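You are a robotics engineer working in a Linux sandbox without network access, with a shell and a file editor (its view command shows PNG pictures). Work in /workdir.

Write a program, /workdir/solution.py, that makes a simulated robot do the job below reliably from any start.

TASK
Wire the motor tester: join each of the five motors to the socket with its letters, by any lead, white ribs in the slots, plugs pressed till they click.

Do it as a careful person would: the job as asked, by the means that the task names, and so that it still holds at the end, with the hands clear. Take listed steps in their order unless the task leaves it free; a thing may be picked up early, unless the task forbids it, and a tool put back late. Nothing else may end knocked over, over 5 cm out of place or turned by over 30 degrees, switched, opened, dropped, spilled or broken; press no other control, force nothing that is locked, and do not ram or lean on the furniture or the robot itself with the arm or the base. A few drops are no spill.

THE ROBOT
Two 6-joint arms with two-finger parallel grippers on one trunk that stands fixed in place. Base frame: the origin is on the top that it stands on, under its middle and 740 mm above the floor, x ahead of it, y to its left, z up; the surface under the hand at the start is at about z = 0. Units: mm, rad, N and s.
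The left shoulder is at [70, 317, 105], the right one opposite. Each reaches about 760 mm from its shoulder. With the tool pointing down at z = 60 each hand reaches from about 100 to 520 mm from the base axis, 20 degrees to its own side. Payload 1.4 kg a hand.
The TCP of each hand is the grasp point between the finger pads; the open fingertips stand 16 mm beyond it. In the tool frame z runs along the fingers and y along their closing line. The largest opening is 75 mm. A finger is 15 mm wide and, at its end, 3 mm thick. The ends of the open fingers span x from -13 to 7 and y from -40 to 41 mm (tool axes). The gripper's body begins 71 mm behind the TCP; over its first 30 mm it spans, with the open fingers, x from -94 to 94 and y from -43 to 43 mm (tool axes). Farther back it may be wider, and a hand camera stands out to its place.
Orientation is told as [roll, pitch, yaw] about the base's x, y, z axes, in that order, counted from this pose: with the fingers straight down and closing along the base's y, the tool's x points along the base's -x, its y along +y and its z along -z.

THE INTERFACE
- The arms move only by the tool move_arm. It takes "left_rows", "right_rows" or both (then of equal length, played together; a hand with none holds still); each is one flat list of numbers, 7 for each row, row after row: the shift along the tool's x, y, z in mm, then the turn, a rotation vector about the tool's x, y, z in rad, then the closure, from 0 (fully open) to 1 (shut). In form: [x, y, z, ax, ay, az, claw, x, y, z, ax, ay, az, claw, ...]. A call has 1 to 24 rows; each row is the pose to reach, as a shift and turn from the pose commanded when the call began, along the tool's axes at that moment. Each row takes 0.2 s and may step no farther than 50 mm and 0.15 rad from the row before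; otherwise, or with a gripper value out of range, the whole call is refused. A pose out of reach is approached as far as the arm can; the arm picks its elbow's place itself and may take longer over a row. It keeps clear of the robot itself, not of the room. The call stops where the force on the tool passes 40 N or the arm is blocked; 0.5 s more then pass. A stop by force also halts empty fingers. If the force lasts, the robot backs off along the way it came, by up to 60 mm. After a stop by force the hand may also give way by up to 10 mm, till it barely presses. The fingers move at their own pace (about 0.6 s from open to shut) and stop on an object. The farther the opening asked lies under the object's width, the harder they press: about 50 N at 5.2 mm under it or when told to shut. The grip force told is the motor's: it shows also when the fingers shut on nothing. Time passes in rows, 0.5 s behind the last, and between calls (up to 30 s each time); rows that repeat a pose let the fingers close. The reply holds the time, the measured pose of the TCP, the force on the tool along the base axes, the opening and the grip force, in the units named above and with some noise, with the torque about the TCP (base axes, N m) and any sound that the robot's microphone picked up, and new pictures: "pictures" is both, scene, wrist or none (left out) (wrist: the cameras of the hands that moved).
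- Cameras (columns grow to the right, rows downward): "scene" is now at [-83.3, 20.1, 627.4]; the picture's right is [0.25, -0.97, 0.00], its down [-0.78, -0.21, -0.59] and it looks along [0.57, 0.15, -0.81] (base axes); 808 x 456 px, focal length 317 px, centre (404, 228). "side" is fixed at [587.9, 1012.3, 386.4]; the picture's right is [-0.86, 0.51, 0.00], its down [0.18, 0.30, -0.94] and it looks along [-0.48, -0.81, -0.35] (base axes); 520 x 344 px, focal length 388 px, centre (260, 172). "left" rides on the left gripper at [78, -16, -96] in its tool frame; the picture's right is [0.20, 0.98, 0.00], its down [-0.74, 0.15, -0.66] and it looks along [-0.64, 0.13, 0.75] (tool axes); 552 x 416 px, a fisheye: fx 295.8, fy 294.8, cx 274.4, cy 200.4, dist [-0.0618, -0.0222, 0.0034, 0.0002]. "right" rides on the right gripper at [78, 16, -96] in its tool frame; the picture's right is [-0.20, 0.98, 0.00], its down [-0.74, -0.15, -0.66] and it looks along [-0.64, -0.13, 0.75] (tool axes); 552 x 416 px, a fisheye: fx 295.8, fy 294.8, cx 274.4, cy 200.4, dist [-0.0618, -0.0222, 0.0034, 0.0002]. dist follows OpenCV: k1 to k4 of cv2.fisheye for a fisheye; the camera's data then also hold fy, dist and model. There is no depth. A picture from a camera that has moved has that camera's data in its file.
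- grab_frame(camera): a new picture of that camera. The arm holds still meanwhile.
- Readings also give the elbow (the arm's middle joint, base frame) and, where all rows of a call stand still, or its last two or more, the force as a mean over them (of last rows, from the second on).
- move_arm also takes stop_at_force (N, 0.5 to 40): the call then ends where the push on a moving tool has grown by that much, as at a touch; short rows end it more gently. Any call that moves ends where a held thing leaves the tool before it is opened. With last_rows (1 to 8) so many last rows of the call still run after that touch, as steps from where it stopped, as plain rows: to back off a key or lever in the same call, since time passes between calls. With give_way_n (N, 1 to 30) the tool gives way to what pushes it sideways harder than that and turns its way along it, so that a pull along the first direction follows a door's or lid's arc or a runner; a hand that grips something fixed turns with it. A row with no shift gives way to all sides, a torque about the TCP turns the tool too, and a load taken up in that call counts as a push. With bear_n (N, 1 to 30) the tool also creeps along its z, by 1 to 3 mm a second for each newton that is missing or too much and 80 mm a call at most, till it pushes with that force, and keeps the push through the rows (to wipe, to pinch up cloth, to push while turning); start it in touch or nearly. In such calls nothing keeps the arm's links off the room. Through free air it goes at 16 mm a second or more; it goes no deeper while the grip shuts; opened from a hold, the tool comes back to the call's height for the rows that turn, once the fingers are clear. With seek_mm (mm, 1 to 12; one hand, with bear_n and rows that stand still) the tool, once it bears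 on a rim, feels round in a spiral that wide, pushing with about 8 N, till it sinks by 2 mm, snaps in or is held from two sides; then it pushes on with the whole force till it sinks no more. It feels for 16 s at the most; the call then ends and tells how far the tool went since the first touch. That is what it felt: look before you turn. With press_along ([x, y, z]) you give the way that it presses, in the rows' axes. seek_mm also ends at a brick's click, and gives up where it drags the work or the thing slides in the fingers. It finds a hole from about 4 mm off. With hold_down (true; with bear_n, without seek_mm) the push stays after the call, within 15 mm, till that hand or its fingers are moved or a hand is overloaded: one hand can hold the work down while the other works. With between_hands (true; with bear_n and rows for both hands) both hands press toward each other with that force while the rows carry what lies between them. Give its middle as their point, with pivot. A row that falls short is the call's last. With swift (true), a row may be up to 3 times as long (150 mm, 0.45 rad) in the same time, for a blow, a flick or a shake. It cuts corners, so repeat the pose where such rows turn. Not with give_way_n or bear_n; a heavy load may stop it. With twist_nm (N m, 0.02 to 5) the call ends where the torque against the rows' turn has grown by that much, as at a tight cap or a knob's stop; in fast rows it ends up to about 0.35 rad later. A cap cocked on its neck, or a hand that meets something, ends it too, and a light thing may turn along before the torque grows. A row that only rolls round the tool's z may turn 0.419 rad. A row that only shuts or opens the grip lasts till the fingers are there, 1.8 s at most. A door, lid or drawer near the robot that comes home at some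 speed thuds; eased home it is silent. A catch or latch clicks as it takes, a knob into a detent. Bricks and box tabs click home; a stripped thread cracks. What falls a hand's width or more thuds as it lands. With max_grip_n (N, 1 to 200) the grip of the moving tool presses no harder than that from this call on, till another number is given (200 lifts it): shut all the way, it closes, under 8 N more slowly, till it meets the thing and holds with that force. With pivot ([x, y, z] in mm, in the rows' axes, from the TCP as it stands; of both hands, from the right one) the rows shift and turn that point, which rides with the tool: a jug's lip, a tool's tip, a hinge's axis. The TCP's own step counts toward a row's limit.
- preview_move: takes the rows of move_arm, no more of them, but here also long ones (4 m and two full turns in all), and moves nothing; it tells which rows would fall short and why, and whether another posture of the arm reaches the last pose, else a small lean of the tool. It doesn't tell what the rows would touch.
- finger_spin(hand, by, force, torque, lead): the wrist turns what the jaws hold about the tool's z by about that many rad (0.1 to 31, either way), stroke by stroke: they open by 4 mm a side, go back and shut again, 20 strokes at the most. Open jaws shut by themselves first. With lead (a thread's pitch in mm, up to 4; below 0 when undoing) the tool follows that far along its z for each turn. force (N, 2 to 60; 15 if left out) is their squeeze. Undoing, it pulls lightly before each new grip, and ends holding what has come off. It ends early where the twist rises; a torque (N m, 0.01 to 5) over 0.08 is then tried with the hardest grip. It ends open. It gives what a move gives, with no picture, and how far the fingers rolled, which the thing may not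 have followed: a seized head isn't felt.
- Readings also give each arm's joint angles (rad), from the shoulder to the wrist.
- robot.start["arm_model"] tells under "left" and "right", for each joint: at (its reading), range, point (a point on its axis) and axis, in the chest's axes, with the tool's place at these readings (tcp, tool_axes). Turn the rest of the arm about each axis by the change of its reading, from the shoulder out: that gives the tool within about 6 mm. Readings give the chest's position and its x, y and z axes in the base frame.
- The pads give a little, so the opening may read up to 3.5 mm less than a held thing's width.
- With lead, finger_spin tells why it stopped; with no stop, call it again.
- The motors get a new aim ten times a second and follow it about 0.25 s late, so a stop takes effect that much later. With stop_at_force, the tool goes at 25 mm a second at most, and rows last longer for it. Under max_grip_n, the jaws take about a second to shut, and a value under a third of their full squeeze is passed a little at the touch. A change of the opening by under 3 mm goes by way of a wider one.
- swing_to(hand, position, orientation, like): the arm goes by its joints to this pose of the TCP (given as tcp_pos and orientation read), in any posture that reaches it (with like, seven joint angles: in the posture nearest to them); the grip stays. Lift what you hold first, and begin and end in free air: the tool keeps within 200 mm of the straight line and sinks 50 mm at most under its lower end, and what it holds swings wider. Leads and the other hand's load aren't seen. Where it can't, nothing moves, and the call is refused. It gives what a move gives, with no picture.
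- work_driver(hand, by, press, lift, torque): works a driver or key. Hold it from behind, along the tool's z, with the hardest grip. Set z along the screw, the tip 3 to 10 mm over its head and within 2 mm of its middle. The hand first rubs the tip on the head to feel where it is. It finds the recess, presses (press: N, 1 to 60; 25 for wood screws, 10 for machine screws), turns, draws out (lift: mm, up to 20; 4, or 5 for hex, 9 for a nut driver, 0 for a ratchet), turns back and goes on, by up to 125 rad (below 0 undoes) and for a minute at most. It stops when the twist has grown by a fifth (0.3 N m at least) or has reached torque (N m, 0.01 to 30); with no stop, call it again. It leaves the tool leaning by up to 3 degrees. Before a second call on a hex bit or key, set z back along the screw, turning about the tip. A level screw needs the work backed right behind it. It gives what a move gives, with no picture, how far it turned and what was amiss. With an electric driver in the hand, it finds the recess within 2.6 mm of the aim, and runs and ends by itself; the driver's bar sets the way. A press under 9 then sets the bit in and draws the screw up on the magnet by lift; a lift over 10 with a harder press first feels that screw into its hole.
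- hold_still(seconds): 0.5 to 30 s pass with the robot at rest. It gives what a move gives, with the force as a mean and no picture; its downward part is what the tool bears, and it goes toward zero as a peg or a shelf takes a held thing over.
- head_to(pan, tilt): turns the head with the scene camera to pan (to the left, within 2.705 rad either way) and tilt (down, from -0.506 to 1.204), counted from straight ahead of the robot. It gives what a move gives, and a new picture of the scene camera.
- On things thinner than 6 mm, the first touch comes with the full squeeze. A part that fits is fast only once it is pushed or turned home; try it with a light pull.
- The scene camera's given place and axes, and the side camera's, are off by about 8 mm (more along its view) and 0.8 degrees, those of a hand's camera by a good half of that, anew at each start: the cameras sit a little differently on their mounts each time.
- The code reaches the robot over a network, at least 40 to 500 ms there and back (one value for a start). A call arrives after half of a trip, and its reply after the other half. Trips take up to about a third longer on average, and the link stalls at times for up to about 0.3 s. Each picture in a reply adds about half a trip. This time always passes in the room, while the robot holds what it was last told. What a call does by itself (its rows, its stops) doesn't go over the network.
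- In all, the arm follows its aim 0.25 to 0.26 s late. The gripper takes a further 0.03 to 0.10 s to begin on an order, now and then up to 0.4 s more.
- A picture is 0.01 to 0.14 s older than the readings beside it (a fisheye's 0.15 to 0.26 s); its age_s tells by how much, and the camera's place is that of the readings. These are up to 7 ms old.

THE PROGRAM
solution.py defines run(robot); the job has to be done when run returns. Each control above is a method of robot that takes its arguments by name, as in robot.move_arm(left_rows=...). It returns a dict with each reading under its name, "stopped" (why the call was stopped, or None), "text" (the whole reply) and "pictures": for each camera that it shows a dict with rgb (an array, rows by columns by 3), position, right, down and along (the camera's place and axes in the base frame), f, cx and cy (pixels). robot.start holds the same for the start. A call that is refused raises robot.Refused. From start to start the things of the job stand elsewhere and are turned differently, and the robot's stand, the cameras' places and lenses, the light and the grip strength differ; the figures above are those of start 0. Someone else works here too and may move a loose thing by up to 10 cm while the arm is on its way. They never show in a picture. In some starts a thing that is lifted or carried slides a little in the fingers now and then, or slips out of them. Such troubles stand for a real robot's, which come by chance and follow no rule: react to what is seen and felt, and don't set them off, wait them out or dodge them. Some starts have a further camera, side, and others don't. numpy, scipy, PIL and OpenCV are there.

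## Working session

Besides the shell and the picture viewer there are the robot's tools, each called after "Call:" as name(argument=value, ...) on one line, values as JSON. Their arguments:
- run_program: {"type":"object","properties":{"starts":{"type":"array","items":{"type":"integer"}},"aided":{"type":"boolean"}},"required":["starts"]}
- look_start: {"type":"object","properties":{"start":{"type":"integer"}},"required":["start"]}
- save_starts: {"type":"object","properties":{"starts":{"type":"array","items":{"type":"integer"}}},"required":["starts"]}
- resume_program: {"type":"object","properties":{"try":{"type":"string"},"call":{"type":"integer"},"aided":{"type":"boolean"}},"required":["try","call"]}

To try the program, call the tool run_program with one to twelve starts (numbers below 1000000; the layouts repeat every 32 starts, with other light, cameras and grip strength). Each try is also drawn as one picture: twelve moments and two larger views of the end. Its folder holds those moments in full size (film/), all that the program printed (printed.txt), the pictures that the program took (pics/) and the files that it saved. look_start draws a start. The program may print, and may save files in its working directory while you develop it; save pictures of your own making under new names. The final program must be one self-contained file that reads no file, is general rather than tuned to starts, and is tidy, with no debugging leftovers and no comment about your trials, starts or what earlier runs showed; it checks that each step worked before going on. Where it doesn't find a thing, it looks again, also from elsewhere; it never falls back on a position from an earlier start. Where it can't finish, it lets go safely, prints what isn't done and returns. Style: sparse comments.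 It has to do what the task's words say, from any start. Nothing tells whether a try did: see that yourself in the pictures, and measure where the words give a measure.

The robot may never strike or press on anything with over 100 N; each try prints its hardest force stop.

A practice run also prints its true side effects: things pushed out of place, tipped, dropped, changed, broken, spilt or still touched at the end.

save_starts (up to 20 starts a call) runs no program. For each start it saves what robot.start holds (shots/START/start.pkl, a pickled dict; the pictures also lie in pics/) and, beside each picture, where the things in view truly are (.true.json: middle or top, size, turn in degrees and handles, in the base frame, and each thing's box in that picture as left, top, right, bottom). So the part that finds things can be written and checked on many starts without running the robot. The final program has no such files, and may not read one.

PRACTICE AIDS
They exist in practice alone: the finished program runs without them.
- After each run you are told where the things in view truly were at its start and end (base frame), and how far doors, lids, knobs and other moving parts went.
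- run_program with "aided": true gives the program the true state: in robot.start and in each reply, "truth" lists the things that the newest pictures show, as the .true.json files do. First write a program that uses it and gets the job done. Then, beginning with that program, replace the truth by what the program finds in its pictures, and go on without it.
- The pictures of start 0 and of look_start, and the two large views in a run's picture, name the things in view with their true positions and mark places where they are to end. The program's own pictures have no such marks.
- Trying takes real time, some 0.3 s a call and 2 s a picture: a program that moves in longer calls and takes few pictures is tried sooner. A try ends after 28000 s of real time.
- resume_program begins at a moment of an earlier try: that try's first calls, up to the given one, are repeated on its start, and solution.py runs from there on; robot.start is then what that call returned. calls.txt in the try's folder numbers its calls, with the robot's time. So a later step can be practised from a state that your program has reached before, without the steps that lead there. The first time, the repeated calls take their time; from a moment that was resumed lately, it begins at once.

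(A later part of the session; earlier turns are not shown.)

```bash
cd /workdir && ls src && wc -l src/* && cat src/s5_plan.py
```

```text
arm0.py
base0.py
board.py
dbg.py
exp0.py
geo.py
k0.py
old_s3.txt
s0_geo.py
s1_vis.py
s2_board.py
s3_plug.py
s4_arm.py
s5_plan.py
s6_job.py
vis.py
x0.py
x1.py
x2.py
x3.py
x4.py
    46 src/arm0.py
    33 src/base0.py
   181 src/board.py
    38 src/dbg.py
    40 src/exp0.py
    52 src/geo.py
     2 src/k0.py
   205 src/old_s3.txt
   117 src/s0_geo.py
    85 src/s1_vis.py
   147 src/s2_board.py
   295 src/s3_plug.py
   299 src/s4_arm.py
   239 src/s5_plan.py
   690 src/s6_job.py
   104 src/vis.py
    22 src/x0.py
    53 src/x1.py
    26 src/x2.py
    11 src/x3.py
    41 src/x4.py
  2726 total
# ---------------------------------------------------------------- planning
SOCKET_AXES = axes(np.array([-1.0, 0, 0]), -UP)
WALLS = {side: (np.array([63, side * 161.3, 46]), np.array([0, -side, 0.0])) for side in (1, -1)}
LEDGE = 9.5
FINGERTIP = np.array([6.5, 0, 16])
LEAD_REACH = 270.0
VAULTED = [0]
SWINGS = rad(np.arange(-110, 101, 5))
Grasp = namedtuple('Grasp', 'cost tool hold skew')


def fingertips(width):
    """Points on the fingers' last 18 mm."""
    return np.array([[x, side * (width / 2 + y), z] for side in (-1, 1)
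                     for z, back, thick in ((16, -4.6, 2.8), (7, -13, 4.4), (-2, -21, 5.9))
                     for x in np.linspace(6.5, back, 3) for y in (0, thick)])


def hand(width):
    """Points on the rest of the hand and its camera."""
    heel = [(-30, -10, 9), (-36, -17, 11), (-43, -25, 14), (-50, -30, 16), (-56, -35, 18), (-66, -39, 20), (-75, -43, 21), (-94, -49, 24)]
    front = [(x, z, thick) for x in (6.5, -15) for z, thick in ((-11, 9), (-21, 13), (-33, 17), (-49, 24))]
    fingers = [[x, side * (width / 2 + y), z] for side in (-1, 1) for x, z, thick in heel + front for y in (0, thick / 2, thick)]
    palm = [[x, y, -71] for x in np.linspace(-94, 8, 8) for y in np.linspace(-43, 43, 7)]
    body = [[x, y, z] for x in (-94, -43, 8) for y in (-43, 0, 43) for z in (-90, -115, -150, -190)]
    camera = [[x, y, z] for x in (40, 72, 96) for y in (-29, -5) for z in (-94, -120)]
    return np.array(fingers + palm + body + camera, float)


def seated_pose(socket, depth=10.0):
    return pose(SOCKET_AXES, SOCKETS[socket] + (16 - depth) * UP)


class Planner:
    def __init__(self, arm, seated):
        self.arm, self.seated, self.tried = arm, seated, []

    def clearance(self, P, more=()):
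        """Least distance of these points from the tester, the seated plugs, the arm's foot and the mast."""
        plugs = [[SOCKETS[s] - (6.3, 8, 0), SOCKETS[s] + (6.3, 8, 22)] for s in self.seated]
        plugs += [[SOCKETS[s] - (8, 8, -22), SOCKETS[s] + (8, 8, 38)] for s in self.seated]
        solids = np.array([*SOLIDS, *plugs, *more])
        d = np.maximum(solids[:, 0] - P[:, None], P[:, None] - solids[:, 1])
        gaps = [(norm(np.maximum(d, 0), axis=-1) + np.minimum(d.max(-1), 0)).min(), P[:, 2].min()]
        mast = self.arm.calibration.base[:3, 3]
        for centre, radius, top in ((self.arm.foot, 45, 130), (mast, 54, 55), (mast, 34, 600)):
            gaps.append(np.maximum(norm(P[:, :2] - centre[:2], axis=1) - radius, P[:, 2] - top).min())
        return min(gaps)

    def crowding(self, G, width):
        """0 where the hand has ample room, over 1 where it would touch something."""
        P = apply(G, hand(width))
        sign = np.minimum(P[:, 0] - 140 - 0.55 * P[:, 2], 310 - np.abs(P[:, 1])).max()
        return max(0, 1.1 - self.clearance(P) / 12) + np.clip(sign / 60, 0, 0.5)

    def tangle(self, G):
        """0..1: how deep the hand reaches in among the leads that are plugged in."""
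        P, depth = apply(G, hand(16)), 0.0
        for colour in set(self.seated.values()):
            ends = [SOCKETS[s][:2] for s, c in self.seated.items() if c == colour]
            gap = norm(P[:, None, :2] - np.linspace(ends[0], ends[-1], 8), axis=-1).min(1)
            depth = max(depth, (np.clip((45 - gap) / 30, 0, 1) * np.clip((185 - P[:, 2]) / 60, 0, 1)).max())
        return depth

    def swings(self, socket, roll):
        """The swings at which a plug held with this roll can be pressed into the socket."""
        good = []
        for swing in rad(np.arange(-24, 25, 4)):
            hold = Hold.by_tail(swing, roll, 8)
            poses = [seated_pose(socket, d) @ inv(hold.pose) for d in (-15, 10, 28)]
            if all(self.arm.reaches(G) for G in poses) and self.crowding(poses[1], 24) < 0.8:
                good.append(swing)
        return good

    def pivot(self, hold, goal, side):
        """Tool poses that turn the plug against the end motor's side, and the hold to expect; None if there are none.

        The tool rises with the nose on the wall till the fingertips touch that too, and leans over till the swing is right.
        """
        point, inward = WALLS[side]

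        def touching(lean):
            R = leaning(inward, lean)
            return pose(R, point + 5 * np.tan(min(lean, 0)) * inward - R @ FINGERTIP)

        def needed_lean(swing):
            x, _, z = hold.swung(swing).tamped().tip - FINGERTIP
            return np.arctan2(-x, z)
        goal = next((s for s in goal + rad(np.arange(0, 40, 2))
                     if needed_lean(s) < rad(35) and self.arm.reaches(touching(needed_lean(s)), 0.05)), None)
        if goal is None or goal > hold.swing:
            return None
        last = needed_lean(goal)
        first = min(np.clip(rad(56) - hold.swing, rad(-16), rad(10)), last)
        stop = touching(first)
        reach = max(0, (apply(stop, hold.tip) - point) @ inward)
        rise = min(2 + reach * np.tan(np.clip(hold.swing + first - rad(8), 0, 1.4)), apply(stop, hold.tip)[2] - 17, 30)
        arc = [shifted(stop, (u - 1) * rise * UP + (u ** 2.2 - 1) * reach * inward) for u in (0, 0.35, 0.7, 1)]
        return arc, [touching(lean) for lean in np.linspace(first, last, int((last - first) / 0.2) + 2)[1:]], hold.swung(goal).tamped()

    def vault(self, hold, goal, anchor):
        """Tool poses that carry the plug's tail over its nose, which rests against an empty socket's front; None if there are none."""
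        options = []
        for socket, lean in itertools.product(set(SOCKETS) - set(self.seated), rad([22, 16, 8, 0])):
            foot, arc = SOCKETS[socket] - [6.8, 0, 11.3], []
            for share in np.linspace(0, 1, 5):
                R = leaning([-1, 0], lean - share * (lean + goal))
                nose = apply(pose(R) @ hold.swung(hold.swing + share * (goal - hold.swing)).pose, np.concatenate(PLUG[1:]))
                nose = nose[np.concatenate(PLUG[1:])[:, 2] > 15]
                arc.append(pose(R, foot - [nose[:, 0].max(), 0, nose[:, 2].min()]))
            span = 0 if anchor is None else norm((foot - anchor)[:2])
            if span < LEAD_REACH and all(self.arm.reaches(G, 0.02) for G in (arc[0], shifted(arc[0], [-5, 0, 14]), arc[-1])):
                cost = span / 300 - 2 * lean + (socket[0] == 'motor') + self.tangle(arc[0]) + self.crowding(arc[0], 16)
                options.append((cost, arc))
        return min(options, key=lambda o: o[0], default=[None, None])[1]

    def grasp_pose(self, P, swing, roll, skew):
        """(tool pose, hold, cost) for a plug with the pose P, or None. The fingers turn the plug by the skew as they shut."""
        closing = P[:3, :3] @ rot([0, 0, -roll * np.pi / 2])[:, 1]
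        turn = min(rad([0, 4, -4, 8, -8]), key=lambda t: max(0.15, abs((rot(P[:3, 2] * t) @ closing)[2])) + 0.2 * abs(t))
        G = P @ pose(rot([0, 0, turn])) @ inv(Hold.by_tail(swing, roll).pose)
        if -G[2, 2] < np.cos(rad(45)):
            return None
        middle, G = apply(inv(G), P[:3, 3]), pose(rot(skew * UP) @ G[:3, :3], G[:3, 3])
        tips = apply(G, np.r_[fingertips(24), fingertips(16)])
        for lift in np.arange(max(0, 0.2 - tips[:, 2].min()), 9, 0.5):
            if self.clearance(tips - lift * G[:3, 2]) > 0.1:
                return shifted(G, -lift * G[:3, 2]), Hold(middle + [0, 0, lift], swing, roll), max(0, lift - 4) / 3
        return None

    def grasp(self, P, roll, swings, turned_from=None):
        """The best way to take the plug with one of these swings, or None. At a small swing the palm would push on its lead."""
        found, best = [], None
        for swing, skew in itertools.product(swings, rad([0, 10, -10, 20, -20] if self.seated else [0])):
            option = self.grasp_pose(P, swing, roll, skew)
            if option:
                G, hold, cost = option
                steep = max(0, np.arccos(-G[2, 2]) - rad(20))
                awkward = min(2 * max(0, rad(65 if swing > 0 else 45) - abs(swing)), 1.2) + 0.8 * max(0, abs(swing) - rad(65))
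                awkward += 3 * max(0, -swing - rad(55)) + (roll % 2) * (0.4 + 9 * max(0, swing - rad(85)) + 5 * skew ** 2)
                failed = sum(np.exp(-norm(untwist(inv(F) @ G) / np.repeat([25, 0.3], 3))) for F in self.tried)
                cost += awkward + 1.5 * steep + 6 * skew ** 2 + failed
                turn = 0 if turned_from is None else norm(rotvec(turned_from[:3, :3].T @ G[:3, :3]))
                found.append(Grasp(cost + 1.5 * turn, G, hold, skew))
        for option in sorted(found, key=lambda g: g.cost):
            if best and option.cost > best.cost:
                break
            G = option.tool
            crowding = self.crowding(G, 26)
            cost = option.cost + crowding + 3 * max(0, crowding - 0.7) + self.tangle(G)
            if crowding < 1 and not (best and cost > best.cost):
                slack = min(self.arm.slack(G) - 0.03, self.arm.slack(shifted(G, 30 * way_out(G))))
                cost += 10 * max(0, 0.06 - slack)
                if slack > 0 and not (best and cost > best.cost):
                    best = option._replace(cost=cost)
        return best

    def choose(self, P, socket, anchor):
        """The best grasp, or None. It costs 5 more if the plug can then only be laid down elsewhere."""
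        options = []
        for roll in range(4):
            upright = self.swings(socket, roll)
            detours = np.full(len(SWINGS), 5.0)
            if upright:
                if roll in VAULTED and self.vault(Hold.by_tail(rad(-55), roll), middle_swing(upright), anchor):
                    detours[SWINGS > rad(-71)] = 0.8
                detours[SWINGS > min(upright)] = 0.1 * max(0, 5 - len(upright))
            for detour in set(detours):
                grasp = self.grasp(P, roll, SWINGS[detours == detour])
                options += [grasp._replace(cost=grasp.cost + detour)] if grasp else []
        return min(options, key=lambda g: g.cost, default=None)

    def lookout(self, p, towards):
        """A tool pose from which the camera sees the point p aslant, from the side `towards` as nearly as may be."""
        mount, points = self.arm.calibration.mount, np.r_[fingertips(70), hand(70)]

        def plain_cost(G):
            sight, (x, y, z) = apply(G, mount[:3, 3]) - p, apply(inv(G @ mount), p)
            aside, high = abs(np.arctan2(x, z)), -np.arctan2(y, z)
            off = 0.1 * aside + max(0, aside - 0.5) + max(0, high - 0.48) + max(0, 0.05 + min(aside, 0.2) - high)
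            return norm(sight) / 80 + 5 * off - 3 * unit(sight) @ towards
        poses = [pose(leaning(h, 0), p + height * UP + back * h + side * np.cross(UP, h))
                 for h in map(heading, rad(np.arange(0, 360, 15))) for side in (0, -70, 70)
                 for height, back in ((70, 40), (100, 50), (70, 0), (100, 10), (100, -20), (130, -20))]
        least, best = np.inf, None
        for G in sorted(poses, key=plain_cost):
            if plain_cost(G) > least:
                break
            G = self.arm.eased(G)
            if self.arm.reaches(G, 0.02) and self.clearance(apply(G, points)) > 20:
                line = p + np.linspace(0.08, 0.6, 14)[:, None] * (apply(G, mount[:3, 3]) - p)
                cost = plain_cost(G) + max(0, 2 - self.clearance(line) / 3) + 2 * self.tangle(G) + 2 * self.crowding(G, 70)
                if cost < least:
                    least, best = cost, G
        return best

    def resting_place(self, hold, anchor, avoid):
        """A tool pose that lays the held plug down across the line to the arm's foot, where it can be taken from either side."""
        here, options = self.arm.tool, []
        side = 1 if hold.swing > rad(20 if hold.roll == 2 else -20) else -1
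        lean = side * np.clip(np.pi / 2 - side * hold.swing, rad(-20), rad(22 if side > 0 else 33))
        for x in range(-160, 101, 20):
            for y in range(-320, 321, 20):
                p = np.array([x, y, 0.0])
                span = 200 if anchor is None else norm((p - anchor)[:2])
                if span > LEAD_REACH or abs(y) < 205 and x > -140 and abs(x) > 10:
                    continue
                inward = np.arctan2(*(self.arm.foot - p)[1::-1])
                for turn in rad(90 + 15 * side) * np.array([-1, 1]):
                    h = heading(inward + turn)
                    natural = here[:3, 0] * side if anchor is None else unit((p - anchor) * [1, 1, 0])
                    near = min([norm((p - o)[:2]) for o in avoid] + [60])
                    cost = (norm((p - here[:3, 3])[:2]) / 200 - side * h @ natural + max(0, 190 - span) / 60
                            + (60 - near) / 15 + 0.7 * (abs(y) < 205) + 1.0 * (abs(y) < 205 and x > -140))
                    options.append((cost, p, h))
        for _, p, h in sorted(options, key=lambda o: o[0])[:300]:
            R = leaning(h, lean)
            G = pose(R, p - R @ hold.middle)
            P = apply(G, np.r_[fingertips(24), apply(hold.pose, np.concatenate(PLUG))])
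            G = shifted(G, UP * (0.5 - (P[:, 2] - support(P)).min()))
            if G[2, 3] < 55 and self.crowding(G, 26) < 0.3 and self.arm.reaches(G) and self.arm.reaches(shifted(G, 40 * UP), 0.01):
                return G
        return None


def way_out(G):
    """The steepest way up from a grasp along which neither finger meets the plug."""
    return unit(UP - G[2, 1] * G[:3, 1])


def fits(swing, swings, degrees=5):
    return min(abs(swing - s) for s in swings) < rad(degrees)


def middle_swing(swings):
    """The swing nearest to straight that leaves some room to both sides."""
    low, high = min(swings) + rad(6), max(swings) - rad(6)
    return np.clip(rad(2), low, high) if low < high else (low + high) / 2
```

```bash
cd /workdir && sed -n 1,420p src/s6_job.py
```

```text
# ---------------------------------------------------------------- the job
LIGHT_GRIP, FIRM_GRIP = 5, 40
CLEAR_HEIGHT = 195.0
ATTEMPTS = 14
SURVEY = [((-45, 80, 150), 180), ((-45, -100, 150), 160), ((-70, -260, 140), 130), ((-70, 260, 140), 215), ((-20, 0, 130), 180)]
SEARCH = [((-10, 270, 150), 270), ((-10, -270, 150), 90), ((-110, 300, 150), 200), ((-110, -300, 150), 140), ((-45, 0, 190), 180),
          ((90, 110, 190), 200), ((90, -110, 190), 160), ((-150, 200, 150), 270), ((-150, -200, 150), 90)]
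THROWS = [(-85, 245, 0), (-85, 255, 70), (-70, 285, 25), (-120, 225, 35), (-30, 280, 0), (-100, 270, 50)]
SWEEPS = [(0, 1, 0), None, (0, -1, 0), None, (0.9, 0, 0), (-0.9, 0, 0)]
LANDING = np.array([-25.0, 245, 8])
END_SOCKETS = {1: ('motor', 0), -1: ('motor', 4)}


class Failed(Exception):
    """A step did not work; the plug has to be looked for again."""


class Awkward(Failed):
    """The loose plug can't be taken as it lies."""


class Wiring:
    def __init__(self, robot):
        self.robot, self.marks = robot, landmarks({})
        self.seated, self.sightings, self.bench = {}, {colour: [] for colour in HUES}, None
        self.laid, self.pressed, self.throws = [], [], dict.fromkeys(HUES, 0)
        self.hold, self.carried, self.setbacks = None, None, 0
        self.find_tester()
        self.plan = Planner(self.arm, self.seated)
        self.calibrate()

    # ---- seeing
    def find_tester(self):
        """Place the tester roughly by the head's camera; where the arm hides it, the arm goes aside first."""
        score, board = search_board(self.robot.start['pictures']['scene'], self.marks)
        arm = self.arm = Arm(self.robot, board)
        pan, tilt = self.robot.start['head pan, tilt']
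        if score < 1.4:
            arm.travel(arm.eased(inv(board) @ pose(leaning([-1, -1], 0), (170, 560, 200))), 200)
        for turn in (0, 0.25, 0.5, -0.2):
            if score < (1.0 if turn else 1.4):
                picture = self.robot.head_to(pan=pan + turn, tilt=tilt)['pictures']['scene']
                score, board = max((score, board), search_board(picture, self.marks), key=lambda b: b[0])
                dbg('board', score, board[:3, 3])
        if score < 0.35:
            raise Failed('the tester is not in sight')
        arm.calibration = Calibration(arm.chain, board, arm.calibration.mount)

    def visit(self, place, angle, **options):
        G = self.arm.eased(pose(leaning(heading(rad(angle)), 0), place))
        self.arm.travel(G, CLEAR_HEIGHT if self.seated else 145, look=True, **options)

    def calibrate(self):
        """Look over the tester and the leads; fit the camera's mount and the arm's errors, and read the letters."""
        arm, c, shots, fixes = self.arm, self.arm.calibration, [], []
        for place, angle in SURVEY:
            self.visit(place, angle, width=30)
            shots.append((arm.q, arm.picture))
        colours = [b for b in (bench_colour(p['rgb']) for _, p in shots) if b is not None]
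        self.bench = np.median(colours, 0)
        X, share = fit_fingers(arm.picture, np.max([p['rgb'] for _, p in shots], 0), inv(c.mount), arm.width, self.bench)
        if share > 0.5:
            c.first_mount = c.mount = inv(X)
        dbg('fingers', share, c.mount[:3, 3], self.bench)
        for k in [0, 1, 4, 2, 3] + list(range(5, 5 + len(SEARCH))):
            if k >= len(shots):
                self.visit(*SEARCH[(k - 1) % len(SEARCH)])
                shots.append((arm.q, arm.picture))
            q, picture = shots[k]
            reach, doubt = (30, (15, 0.07)) if len(fixes) < 2 else (12, (6, 0.03))
            fix = track_board(picture, inv(c.tool(q) @ c.mount), self.marks, reach, doubt)
            dbg('  cal', k, fix and fix[2], fix and untwist(inv(c.tool(q) @ c.mount) @ inv(fix[0])) * [1, 1, 1, 57, 57, 57])
            if fix and fix[2] >= 6:
                c.add(q, *fix[:2])
                fixes.append((picture, fix[0]))
            self.names = read_names(fixes) if k >= 3 and k != 4 and len(fixes) >= 3 else None
            if self.names:
                break
        else:
            raise Failed("the tester's letters can't be read")
        self.marks = landmarks(self.names)
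        for q, picture in shots:
            self.note(View(picture, c.tool(q) @ c.mount, self.bench, finger_hulls(picture, inv(c.mount), arm.width)))

    def sockets_of(self, colour):
        return [s for s, c in self.seated.items() if c == colour]

    def anchor(self, colour):
        return next((SOCKETS[s] for s in self.sockets_of(colour)), None)

    def note(self, view):
        """Remember where loose plugs show in this view, and forget the places that it shows empty."""
        eye = view.C[:3, 3]
        for colour, places in self.sightings.items():
            taken = view.pixels(np.array([seated_pose(s)[:3, 3] + 5 * UP for s in self.sockets_of(colour)]).reshape(-1, 3))
            if len(taken) == 2:
                places.clear()
                continue
            found = [p for p in view.patches(colour) if abs(p[0]) < 300 and abs(p[1]) < 440 and p[1] > self.arm.foot[1] - 490
                     and not (norm(taken - view.pixels(p), axis=1) < 14 * view.cam['f'] / norm(p - eye)).any()]
            kept = [o for o in places if all(norm(o - p) > 24 for p in found) and not (view.shows(o) and norm(o - eye) < 330)]
            places[:] = found + kept

    def view(self, held=False, touching=False):
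        """The last picture, placed by the tester where that shows; with the tool's pose by the same reckoning."""
        arm, c = self.arm, self.arm.calibration
        C = arm.tool @ c.mount
        fix = track_board(arm.picture, inv(C), self.marks, 4, (1.5, 0.008)) or track_board(arm.picture, inv(C), self.marks, 9, (4, 0.02))
        dbg('   fix', fix and fix[2], fix and untwist(inv(C) @ inv(fix[0])) * [1, 1, 1, 57, 57, 57], 'call', ncall())
        if fix and fix[2] >= 4 and not touching:
            c.add(arm.q, *fix[:2])
        self.seen_tool = inv(fix[0]) @ inv(c.mount) if fix else arm.tool
        if not touching:
            self.correction = arm.tool @ inv(self.seen_tool)
        view = View(arm.picture, arm.tool @ c.mount, self.bench, finger_hulls(arm.picture, inv(c.mount), arm.width))
        if not held:
            self.note(view)
        return view

    def see_hold(self, colour, guesses):
        """How the plug sits in the fingers in the last picture."""
        arm = self.arm
        if not 10 < arm.width < 17.5:
            raise Failed(f'the fingers stand {arm.width} mm apart')
        mount = arm.calibration.mount
        view = View(arm.picture, mount, self.bench, finger_hulls(arm.picture, inv(mount), arm.width, (-1,)))
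        hold, match = fit_hold(view, colour, guesses)
        if match < 0.6:
            wider = fit_hold(view, colour, guesses[0].nearby((0, -7, 7), (0, -0.4, 0.4, 0.8)))
            hold, match = wider if wider[1] > match + 0.12 else (hold if match > 0.45 else guesses[0], match)
        dbg('  held', hold.middle, round(deg(hold.swing)), hold.roll, round(match, 2), 'w', arm.width, arm.reply['left_finger_force'], truth(self, colour), true_hold(self, colour))
        snap(view, hold.pose, f'held {match:.2f}', self, colour)
        if match < 0.2:
            raise Failed('no plug shows between the fingers')
        self.hold, self.carried = hold, colour
        return hold

    def examine(self, colour, p):
        """(pose, views) of the loose plugs of this colour about p, from close by and from more sides till the rib shows."""
        arm, views, guesses = self.arm, [], []
        outward = np.sign(p[1]) if p[0] > -60 else np.sign(arm.foot[1] - p[1])
        towards = first = unit([-1, 0.3 * outward, 0]) if p[0] > -60 else unit(arm.foot - p * [1, 1, 0])
        if self.sockets_of(colour) and abs(p[1]) > 140:
            outward = -np.sign(p[1])
            towards = first = unit([-0.3, -outward, 0])
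        for look in range(3):
            G = self.plan.lookout(p, towards)
            if G is None:
                break
            near = norm((G - arm.tool)[:2, 3]) < 60 and G[:3, 0] @ arm.tool[:3, 0] > 0.85 or not self.seated
            arm.travel(G, max(G[2, 3] + 30, 120) if near else CLEAR_HEIGHT, width=70, look=True)
            self.sightings[colour] = [o for o in self.sightings[colour] if norm(o - p) > 30]
            before = list(self.sightings[colour])
            view = self.view()
            spots = [o for o in self.sightings[colour] if not any(o is b for b in before) and norm(o - p) < (45 if views else 130)]
            spots = sorted(spots, key=lambda o: norm(o - p))[:1 if views else 2]
            if not spots and not views:
                dbg('  nothing at', p, truth(self, colour))
                break
            views = [view] + views if spots else views
            found = [identify_plug(views, colour, guess_plug(view, colour, o) + guesses) for o in spots]
            for f in found:  # dbg
                P, m = f[0]  # dbg
                dbg('  plug', P[:3, 3], 'nose', P[:3, 2], 'rib', P[:3, 0], round(m, 2), [round(v.rib_evidence(colour, P), 2) for v in views], truth(self, colour)); snap(view, P, f'plug{look} {m:.2f}', self, colour)
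            sure = [(f[0][0], views) for f in found if plain_to_see(views, colour, f)]
            if sure:
                return sure
            if found:
                P, match = found[0][0]
                p, guesses = P[:3, 3], distinct_axes(found[0])
            if match < 0.3:
                break
            if look == 2 and match > 0.5:
                return [(P, views)]
            if match < 0.6:
                views, guesses = views[1:], []
            towards = rot([0, 0, -outward * rad((70, -70, 0)[look])]) @ first
            if views and abs(P[2, 0]) < 0.8 and all(unit(v.C[:3, 3] - p) @ P[:3, 0] < 0.3 for v in views):
                towards = unit(P[:3, 0] * [1, 1, 0])
        self.sightings[colour] = [o for o in self.sightings[colour] if norm(o - p) > 30]
        return []

    def find(self, colour, anchor):
        """Loose plugs of this colour: first where they were last seen, then anywhere."""
        centre = anchor if anchor is not None else np.mean(self.sightings[colour] or [np.zeros(3)], 0)
        for place in [None] + sorted(SEARCH, key=lambda s: norm((s[0] - centre)[:2])):
            if place:
                self.visit(*place, width=70)
                self.view()
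            for _ in range(3):
                likely = [p for p in self.sightings[colour] if anchor is None or norm(p - anchor) < 380]
                found = likely and self.examine(colour, likely[0])
                if found:
                    return found
        raise Failed(f'no loose {colour} plug is in sight')

    def rise(self, view, socket):
        """How far (mm) the plug in this socket stands above its seat, and how well it matches."""
        P, colour = seated_pose(socket), self.seated[socket]
        fits = [fit_plug([view], colour, lambda x: shifted(P, x + start * UP), np.zeros(3), lambda x: x * [2, 2, 0.05]) + (start,)
                for start in (0, 5)]
        x, match, start = max(fits, key=lambda f: f[1])
        dbg('  rise', socket, x + start * UP, round(match, 2), truth(self, colour)); snap(view, shifted(P, x + start * UP), f'seat {match:.2f}', self, colour)
        return x[2] + start, match

    # ---- handling
    def follow_plug(self, colour, P, afloat):
        """The pose, in the last picture, of the plug that was at P."""
        view = self.view()
        spots = [o for o in view.patches(colour) if norm(o - P[:3, 3]) < 30]

        def best(starts):
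            return max((refit_plug([view], colour, S, (0.05, 0.05, 0.05, 10, 10, 14), 2.0, afloat=afloat) for S in starts),
                       key=lambda f: f[1] - 0.005 * norm((f[0] - P)[:3, 3]))
        Q, match = best([P] + [slid(view, pose(P[:3, :3], o), P[2, 3]) for o in spots])
        if match < 0.8 and spots:
            turned = [pose(P[:3, :3] @ rot(sign * 0.35 * e), spots[0]) for e in np.eye(3) for sign in (1, -1)]
            Q, match = max((Q, match + 0.03), best(slid(view, S, P[2, 3] - 2) for S in turned), key=lambda f: f[1])
        dbg('  near', Q[:3, 3], Q[:3, 2], Q[:3, 0], round(match, 2), 'gap', round(height_over_support(Q), 1), truth(self, colour))
        snap(view, Q, f'near {match:.2f}', self, colour)
        if match < 0.45:
            raise Failed('the plug is not where it was')
        return Q

    def pick(self, colour, P, views, grasp):
        """Take the plug lightly, looking again on the way down, for the hand may push its lead. Whether its rib was seen."""
        arm, gap = self.arm, height_over_support(P)
        afloat = gap if gap > 4 and len(views) > 1 else 0.0
        heights, planned, dearest = [36, 12], P, grasp.cost + 2
        for look in range(6):
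            _, G, hold, skew = grasp
            same = self.plan.grasp_pose(P, hold.swing, hold.roll, skew)
            if same and norm(untwist(inv(planned) @ P) * np.repeat([1, 30], 3)) < 5:
                G, hold, _ = same
            else:
                planned, grasp = P, self.plan.grasp(P, hold.roll, SWINGS[SWINGS * hold.swing >= 0], arm.tool)
                if grasp is None or grasp.cost > dearest or grasp.tool[:3, 0] @ arm.tool[:3, 0] < 0.7:
                    raise Failed('the plug has moved to where it cannot be taken this way')
                _, G, hold, skew = grasp
            if not heights:
                break
            above = shifted(G, heights.pop(0) * way_out(G))
            if look == 0:
                arm.travel(above, max(above[2, 3] + 35, arm.tool[2, 3]), width=40, look=True)
            else:
                arm.go([above], step=10, width=32, look=True)
            Q = self.follow_plug(colour, P, afloat)
            if not heights and look < 3 and norm(apply(Q, [0, 0, -14]) - apply(P, [0, 0, -14])) > 4:
                heights = [8]
            P = Q
        self.sightings[colour].insert(0, P[:3, 3])
        low = shifted(G, -1.0 * UP)
        arm.go([low], step=5, width=32 if skew else 28, free=False)
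        arm.settle(low, 1.8, free=False)
        dbg('  down', (arm.tool - G)[:3, 3], hold.middle, round(deg(hold.swing)), 'axis', G[:3, 2], arm.reply['left_contact_force'], truth(self, colour))
        dbg('  skew', round(deg(skew)))
        if norm((arm.tool - G)[:3, 3]) > 6:
            raise Failed('something is in the way of the hand')
        arm.grip(0, max_grip_n=LIGHT_GRIP)
        if arm.width > 17.5:
            dbg('  stalled', arm.width)
            arm.go([shifted(arm.tool, 1.5 * UP)], free=False)
            arm.grip(0)
        if not 10 < arm.width < 17.5:
            raise Failed(f'the fingers closed to {arm.width} mm')
        G = arm.tool
        middle = apply(inv(pose(rot(-skew * UP) @ G[:3, :3], G[:3, 3])), P[:3, 3])
        arm.go([arm.eased(shifted(G, 35 * UP))], step=12, look=True)
        self.sightings[colour] = [o for o in self.sightings[colour] if norm(o - P[:3, 3]) > 24]
        roll, even = hold.roll, -1.8 < arm.width + 0.5 - hold.width < 1.8 + 10 * abs(skew)
        ribs = {(roll + k) % 4: sum(v.rib_evidence(colour, rolled(P, k * np.pi / 2)) for v in views) for k in ([0] if even else [-1, 1])}
        roll = max(ribs, key=lambda r: ribs[r] + 0.5 * (G @ Hold(middle, hold.swing, r).pose)[:3, 0] @ P[:3, 0])
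        self.see_hold(colour, Hold(middle, hold.swing, roll).nearby())
        return ribs[roll] > 0.2

    def stand_up(self, colour, swings, side):
        """Turn the lightly held plug in the fingers; whether it then has one of these swings."""
        goal = middle_swing(swings)
        for attempt in range(3):
            before = self.hold.swing
            if fits(before, swings):
                break
            expected = self.vault(goal) if before < goal else self.pivot(goal, side, attempt)
            if expected is None:
                break
            self.see_hold(colour, expected.nearby((0, -4, 3), (0, 0.2)) + expected.nearby((0,), (-0.15, 0.45)) + expected.tilted((0.3, 0.55)))
            if goal < before < self.hold.swing + rad(3):
                break
        return fits(self.hold.swing, swings)

    def pivot(self, goal, side, attempt):
        """Turn a plug that points forward against the end motor on this side; gives the hold to expect."""
        arm, inward, push, colour = self.arm, WALLS[side][1], 5 + 2 * attempt, self.carried
        plan = self.plan.pivot(self.hold, goal - rad(8) * (self.hold.roll % 2), side)
        if plan is None:
            return None
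        arc, leans, expected = plan
        dbg('  pivot', 0, arc[0][:3, 3], inward, 'goal', round(deg(goal)), [0, 0], 'expect', expected.middle, round(deg(expected.swing)))
        near = norm((arm.tool - arc[0])[:2, 3]) < 100 and arm.tool[:3, 0] @ inward > 0.7
        arm.travel(shifted(arc[0], 3 * UP - 10 * inward), 0 if near and attempt else CLEAR_HEIGHT)
        arm.go(arc, step=[5, 6, 8, 8], forces=np.outer([0.6, 1, 1, 1], push * inward), rest=1, max_grip_n=LIGHT_GRIP)
        dbg('  first', push, (arm.tool - arc[-1])[:3, 3], truth(self, colour), true_hold(self, colour))
        if (arc[-1] - arm.tool)[:3, 3] @ inward > 3:
            push *= 1.5
            arm.go(arc[-1:], step=8, forces=[push * inward], rest=1)
            dbg('  push', push, (arm.tool - arc[-1])[:3, 3], truth(self, colour))
        arm.go(leans, step=12, turn=0.1, forces=[0.8 * push * inward] * len(leans), rest=1)
        dbg('  wall', 0, (arm.tool - leans[-1])[:3, 3], deg(rotvec(leans[-1][:3, :3].T @ arm.tool[:3, :3])), truth(self, colour))
        low = shifted(leans[-1], (LEDGE - apply(leans[-1], expected.tip)[2]) * UP)
        arm.go([low], step=5, forces=[0.4 * push * inward - 0.8 * push * UP], rest=1)
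        for _ in range(4):
            dbg('  tamp', (arm.tool - low)[:3, 3], true_hold(self, colour))
            if (arm.tool - low)[2, 3] < 2.5:
                break
            arm.sink(min((arm.tool - low)[2, 3], 6), rest=1)
        away = shifted(leans[-1], -8 * inward)
        back = arm.eased(shifted(away, [-20, 0, 10] - (80 if self.seated else 0) * inward))
        arm.go([away, back], step=[10, 30], look=True)  # backward, so that the camera slips out from under any lead
        return expected

    def vault(self, goal):
        """Lever a plug that points backward upright against an empty socket; gives the hold to expect."""
        arm, colour, arc = self.arm, self.carried, self.plan.vault(self.hold, goal, self.anchor(self.carried))
        if arc is None:
            return None
        dbg('  vault', arc[0][:3, 3], round(deg(arc[0][2, 0])), round(deg(arc[-1][2, 0])), 'goal', round(deg(goal)))
        above = shifted(arc[0], [-5, 0, 14])
        arm.travel(above, CLEAR_HEIGHT if norm((arm.tool - above)[:2, 3]) > 50 else 0, look=True)
        self.view(held=True)
        arc = [self.correction @ G for G in arc]
        arm.go([shifted(arc[0], [-5, 0, 0])], step=5)
        dbg('  vset', (arm.tool - arc[0])[:3, 3], truth(self, colour), true_hold(self, colour))
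        arm.go(arc, step=5, forces=np.outer([2, 5, 4.5, 3.5, 2.5], [1, 0, 0]) - UP, rest=1, max_grip_n=LIGHT_GRIP)
        for push in (4, 6):
            dbg('  vend', (arm.tool - arc[-1])[:3, 3], truth(self, colour), true_hold(self, colour))
            if (arc[-1] - arm.tool)[0, 3] < 2:
                break
            arm.go(arc[-1:], step=5, forces=[[push, 0, -1]], rest=1)
        arm.go([shifted(arm.tool, [-3, 0, 3]), arm.eased(shifted(arc[-1], 40 * UP))], step=[8, 15], look=True)
        return self.hold.swung(goal)

    def lay_down(self):
        """Put the held plug down. A wholly loose lead is first let hang, so that it comes to lie another way."""
        arm, colour = self.arm, self.carried
        avoid = [p for c, places in self.sightings.items() if c != colour for p in places[:2]] + self.laid[-3:]
        G = self.plan.resting_place(self.hold, self.anchor(colour), avoid)
        if G is None:
            raise Failed('no place to lay the plug')
        dbg('  lay', G[:3, 3], G[:3, 0])
        above = shifted(G, 12 * UP)
        if self.sockets_of(colour):
            arm.travel(above, CLEAR_HEIGHT)
        else:
            aside = 70 * heading(rad(20 + 140 * len(self.laid) % 210)) * [1, np.sign(G[1, 3]), 0]
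            arm.travel(arm.eased(pose(leaning(G[:3, 0] * [1, 1, 0], 0), G[:3, 3] + aside + 130 * UP)), 300)
            arm.go([above], step=25)
        arm.go([G], step=6, free=False, rest=1)
        dbg('  laid', (arm.tool - G)[:3, 3], truth(self, colour), true_hold(self, colour))
        self.laid.append(apply(G, self.hold.middle))
        self.sightings[colour].insert(0, self.laid[-1])
        self.let_go()

    def let_go(self):
        arm, self.hold = self.arm, None
        arm.grip(max(arm.width + 2, 28), max_grip_n=FIRM_GRIP)
        G = arm.tool
        arm.go([shifted(G, 25 * way_out(G)), arm.eased(shifted(G, 70 * way_out(G)))], step=[12, 25], look=True)
        return self.view()

    def trail(self, colour, hover):
        """Lift the held plug till its lead hangs free, and on the way to `hover` set the other plug down beside the tester."""
        arm, side = self.arm, [1, np.sign(hover[1, 3]), 1]
        x, y, turn = np.multiply(THROWS[self.throws[colour] % len(THROWS)], side)
        turned = [pose(rot(rad(turn) * share * UP) @ hover[:3, :3], (x, y, 145)) for share in (1, 0.8, 0.6, 0.4, 0)]
        down = next((G for G in turned if arm.reaches(arm.eased(G), 0.02)), turned[-1])
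        while self.plan.clearance(apply(down, hand(16))) < 30 and down[0, 3] < -40:
            down = shifted(down, [10, 0, 0])
        self.throws[colour] += 1
        self.sightings[colour] = [LANDING * side]
        dbg('  throw', down[:3, 3], arm.eased(down)[:3, 3])
        arm.go([arm.eased(shifted(M, (z - M[2, 3]) * UP)) for M, z in ((arm.tool, 200), (down, 310))], step=45, turn=0.14, rest=3)
        late = [pose(down[:3, :3], (down[:3, 3] + hover[:3, 3]) / 2)] if turn else []
        arm.go([arm.eased(M) for M in [down, *late, shifted(hover, 20 * UP)]] + [hover], step=[25] + [20] * len(late) + [20, 10], look=True)

    def press(self, poses, forces):
        """Push the held plug through these poses; whether it clicked."""
        arm, clicks = self.arm, self.arm.clicks
        arm.go(poses, step=4, forces=np.outer(forces, -UP), rest=1)
        if arm.clicks == clicks:
            arm.go(poses[-1:], step=4, forces=[-21 * UP], rest=1)
        return arm.clicks > clicks

    def measure(self, colour, touching=False):
        """Find the tester and the held plug in the last picture. The plug's distance from the camera is kept as it was."""
        eye, hold = self.arm.calibration.mount[:3, 3], self.hold
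        self.view(True, touching)
        seen = self.see_hold(colour, hold.nearby((0,), (0, -0.2, 0.2)) + hold.nearby((-4, 4)) + hold.tilted((0.25,)))
        self.hold = seen.at_range(eye, norm(hold.nose - eye))

    def nose_at(self, p, swings):
        """The tool pose that has the plug upright with its nose at p, as the last picture placed the tester."""
        hold = self.hold
        swing = np.clip(hold.swing + rad(4) * (hold.roll % 2), min(swings), max(swings))
        R = SOCKET_AXES @ Hold(hold.middle, swing, hold.roll).pose[:3, :3].T
        return self.correction @ pose(R, p - R @ hold.nose)

    def feel_rim(self, colour, rim, swings):
        """Rest the nose on the socket's wall. That tells its distance from the camera, which pictures tell poorly."""
        arm = self.arm
        wall = rim + ([5.8, 0, 0] if self.hold.roll % 2 else [0, 8, 0])
        low = self.nose_at(wall - 6 * UP, swings)
        arm.go([shifted(low, 14 * UP), low], step=[10, 4], free=False, look=True)
        if (arm.tool - low)[2, 3] < 2:
            arm.sink(4, look=True)
        self.measure(colour, touching=True)
        eye = arm.calibration.mount[:3, 3]
        start, nose = apply(self.seen_tool, [eye, self.hold.nose])
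        excess = (rim[2] - 0.6 - nose[2]) / unit(nose - start)[2]
        self.hold = self.hold.at_range(eye, norm(self.hold.nose - eye) + np.clip(excess, -8, 8))
        dbg('  felt', round(excess, 1), 'lag', (arm.tool - low)[:3, 3], 'nose', apply(self.seen_tool, self.hold.nose) - wall, 'mid', apply(self.seen_tool, self.hold.middle) - rim, truth(self, colour))
```

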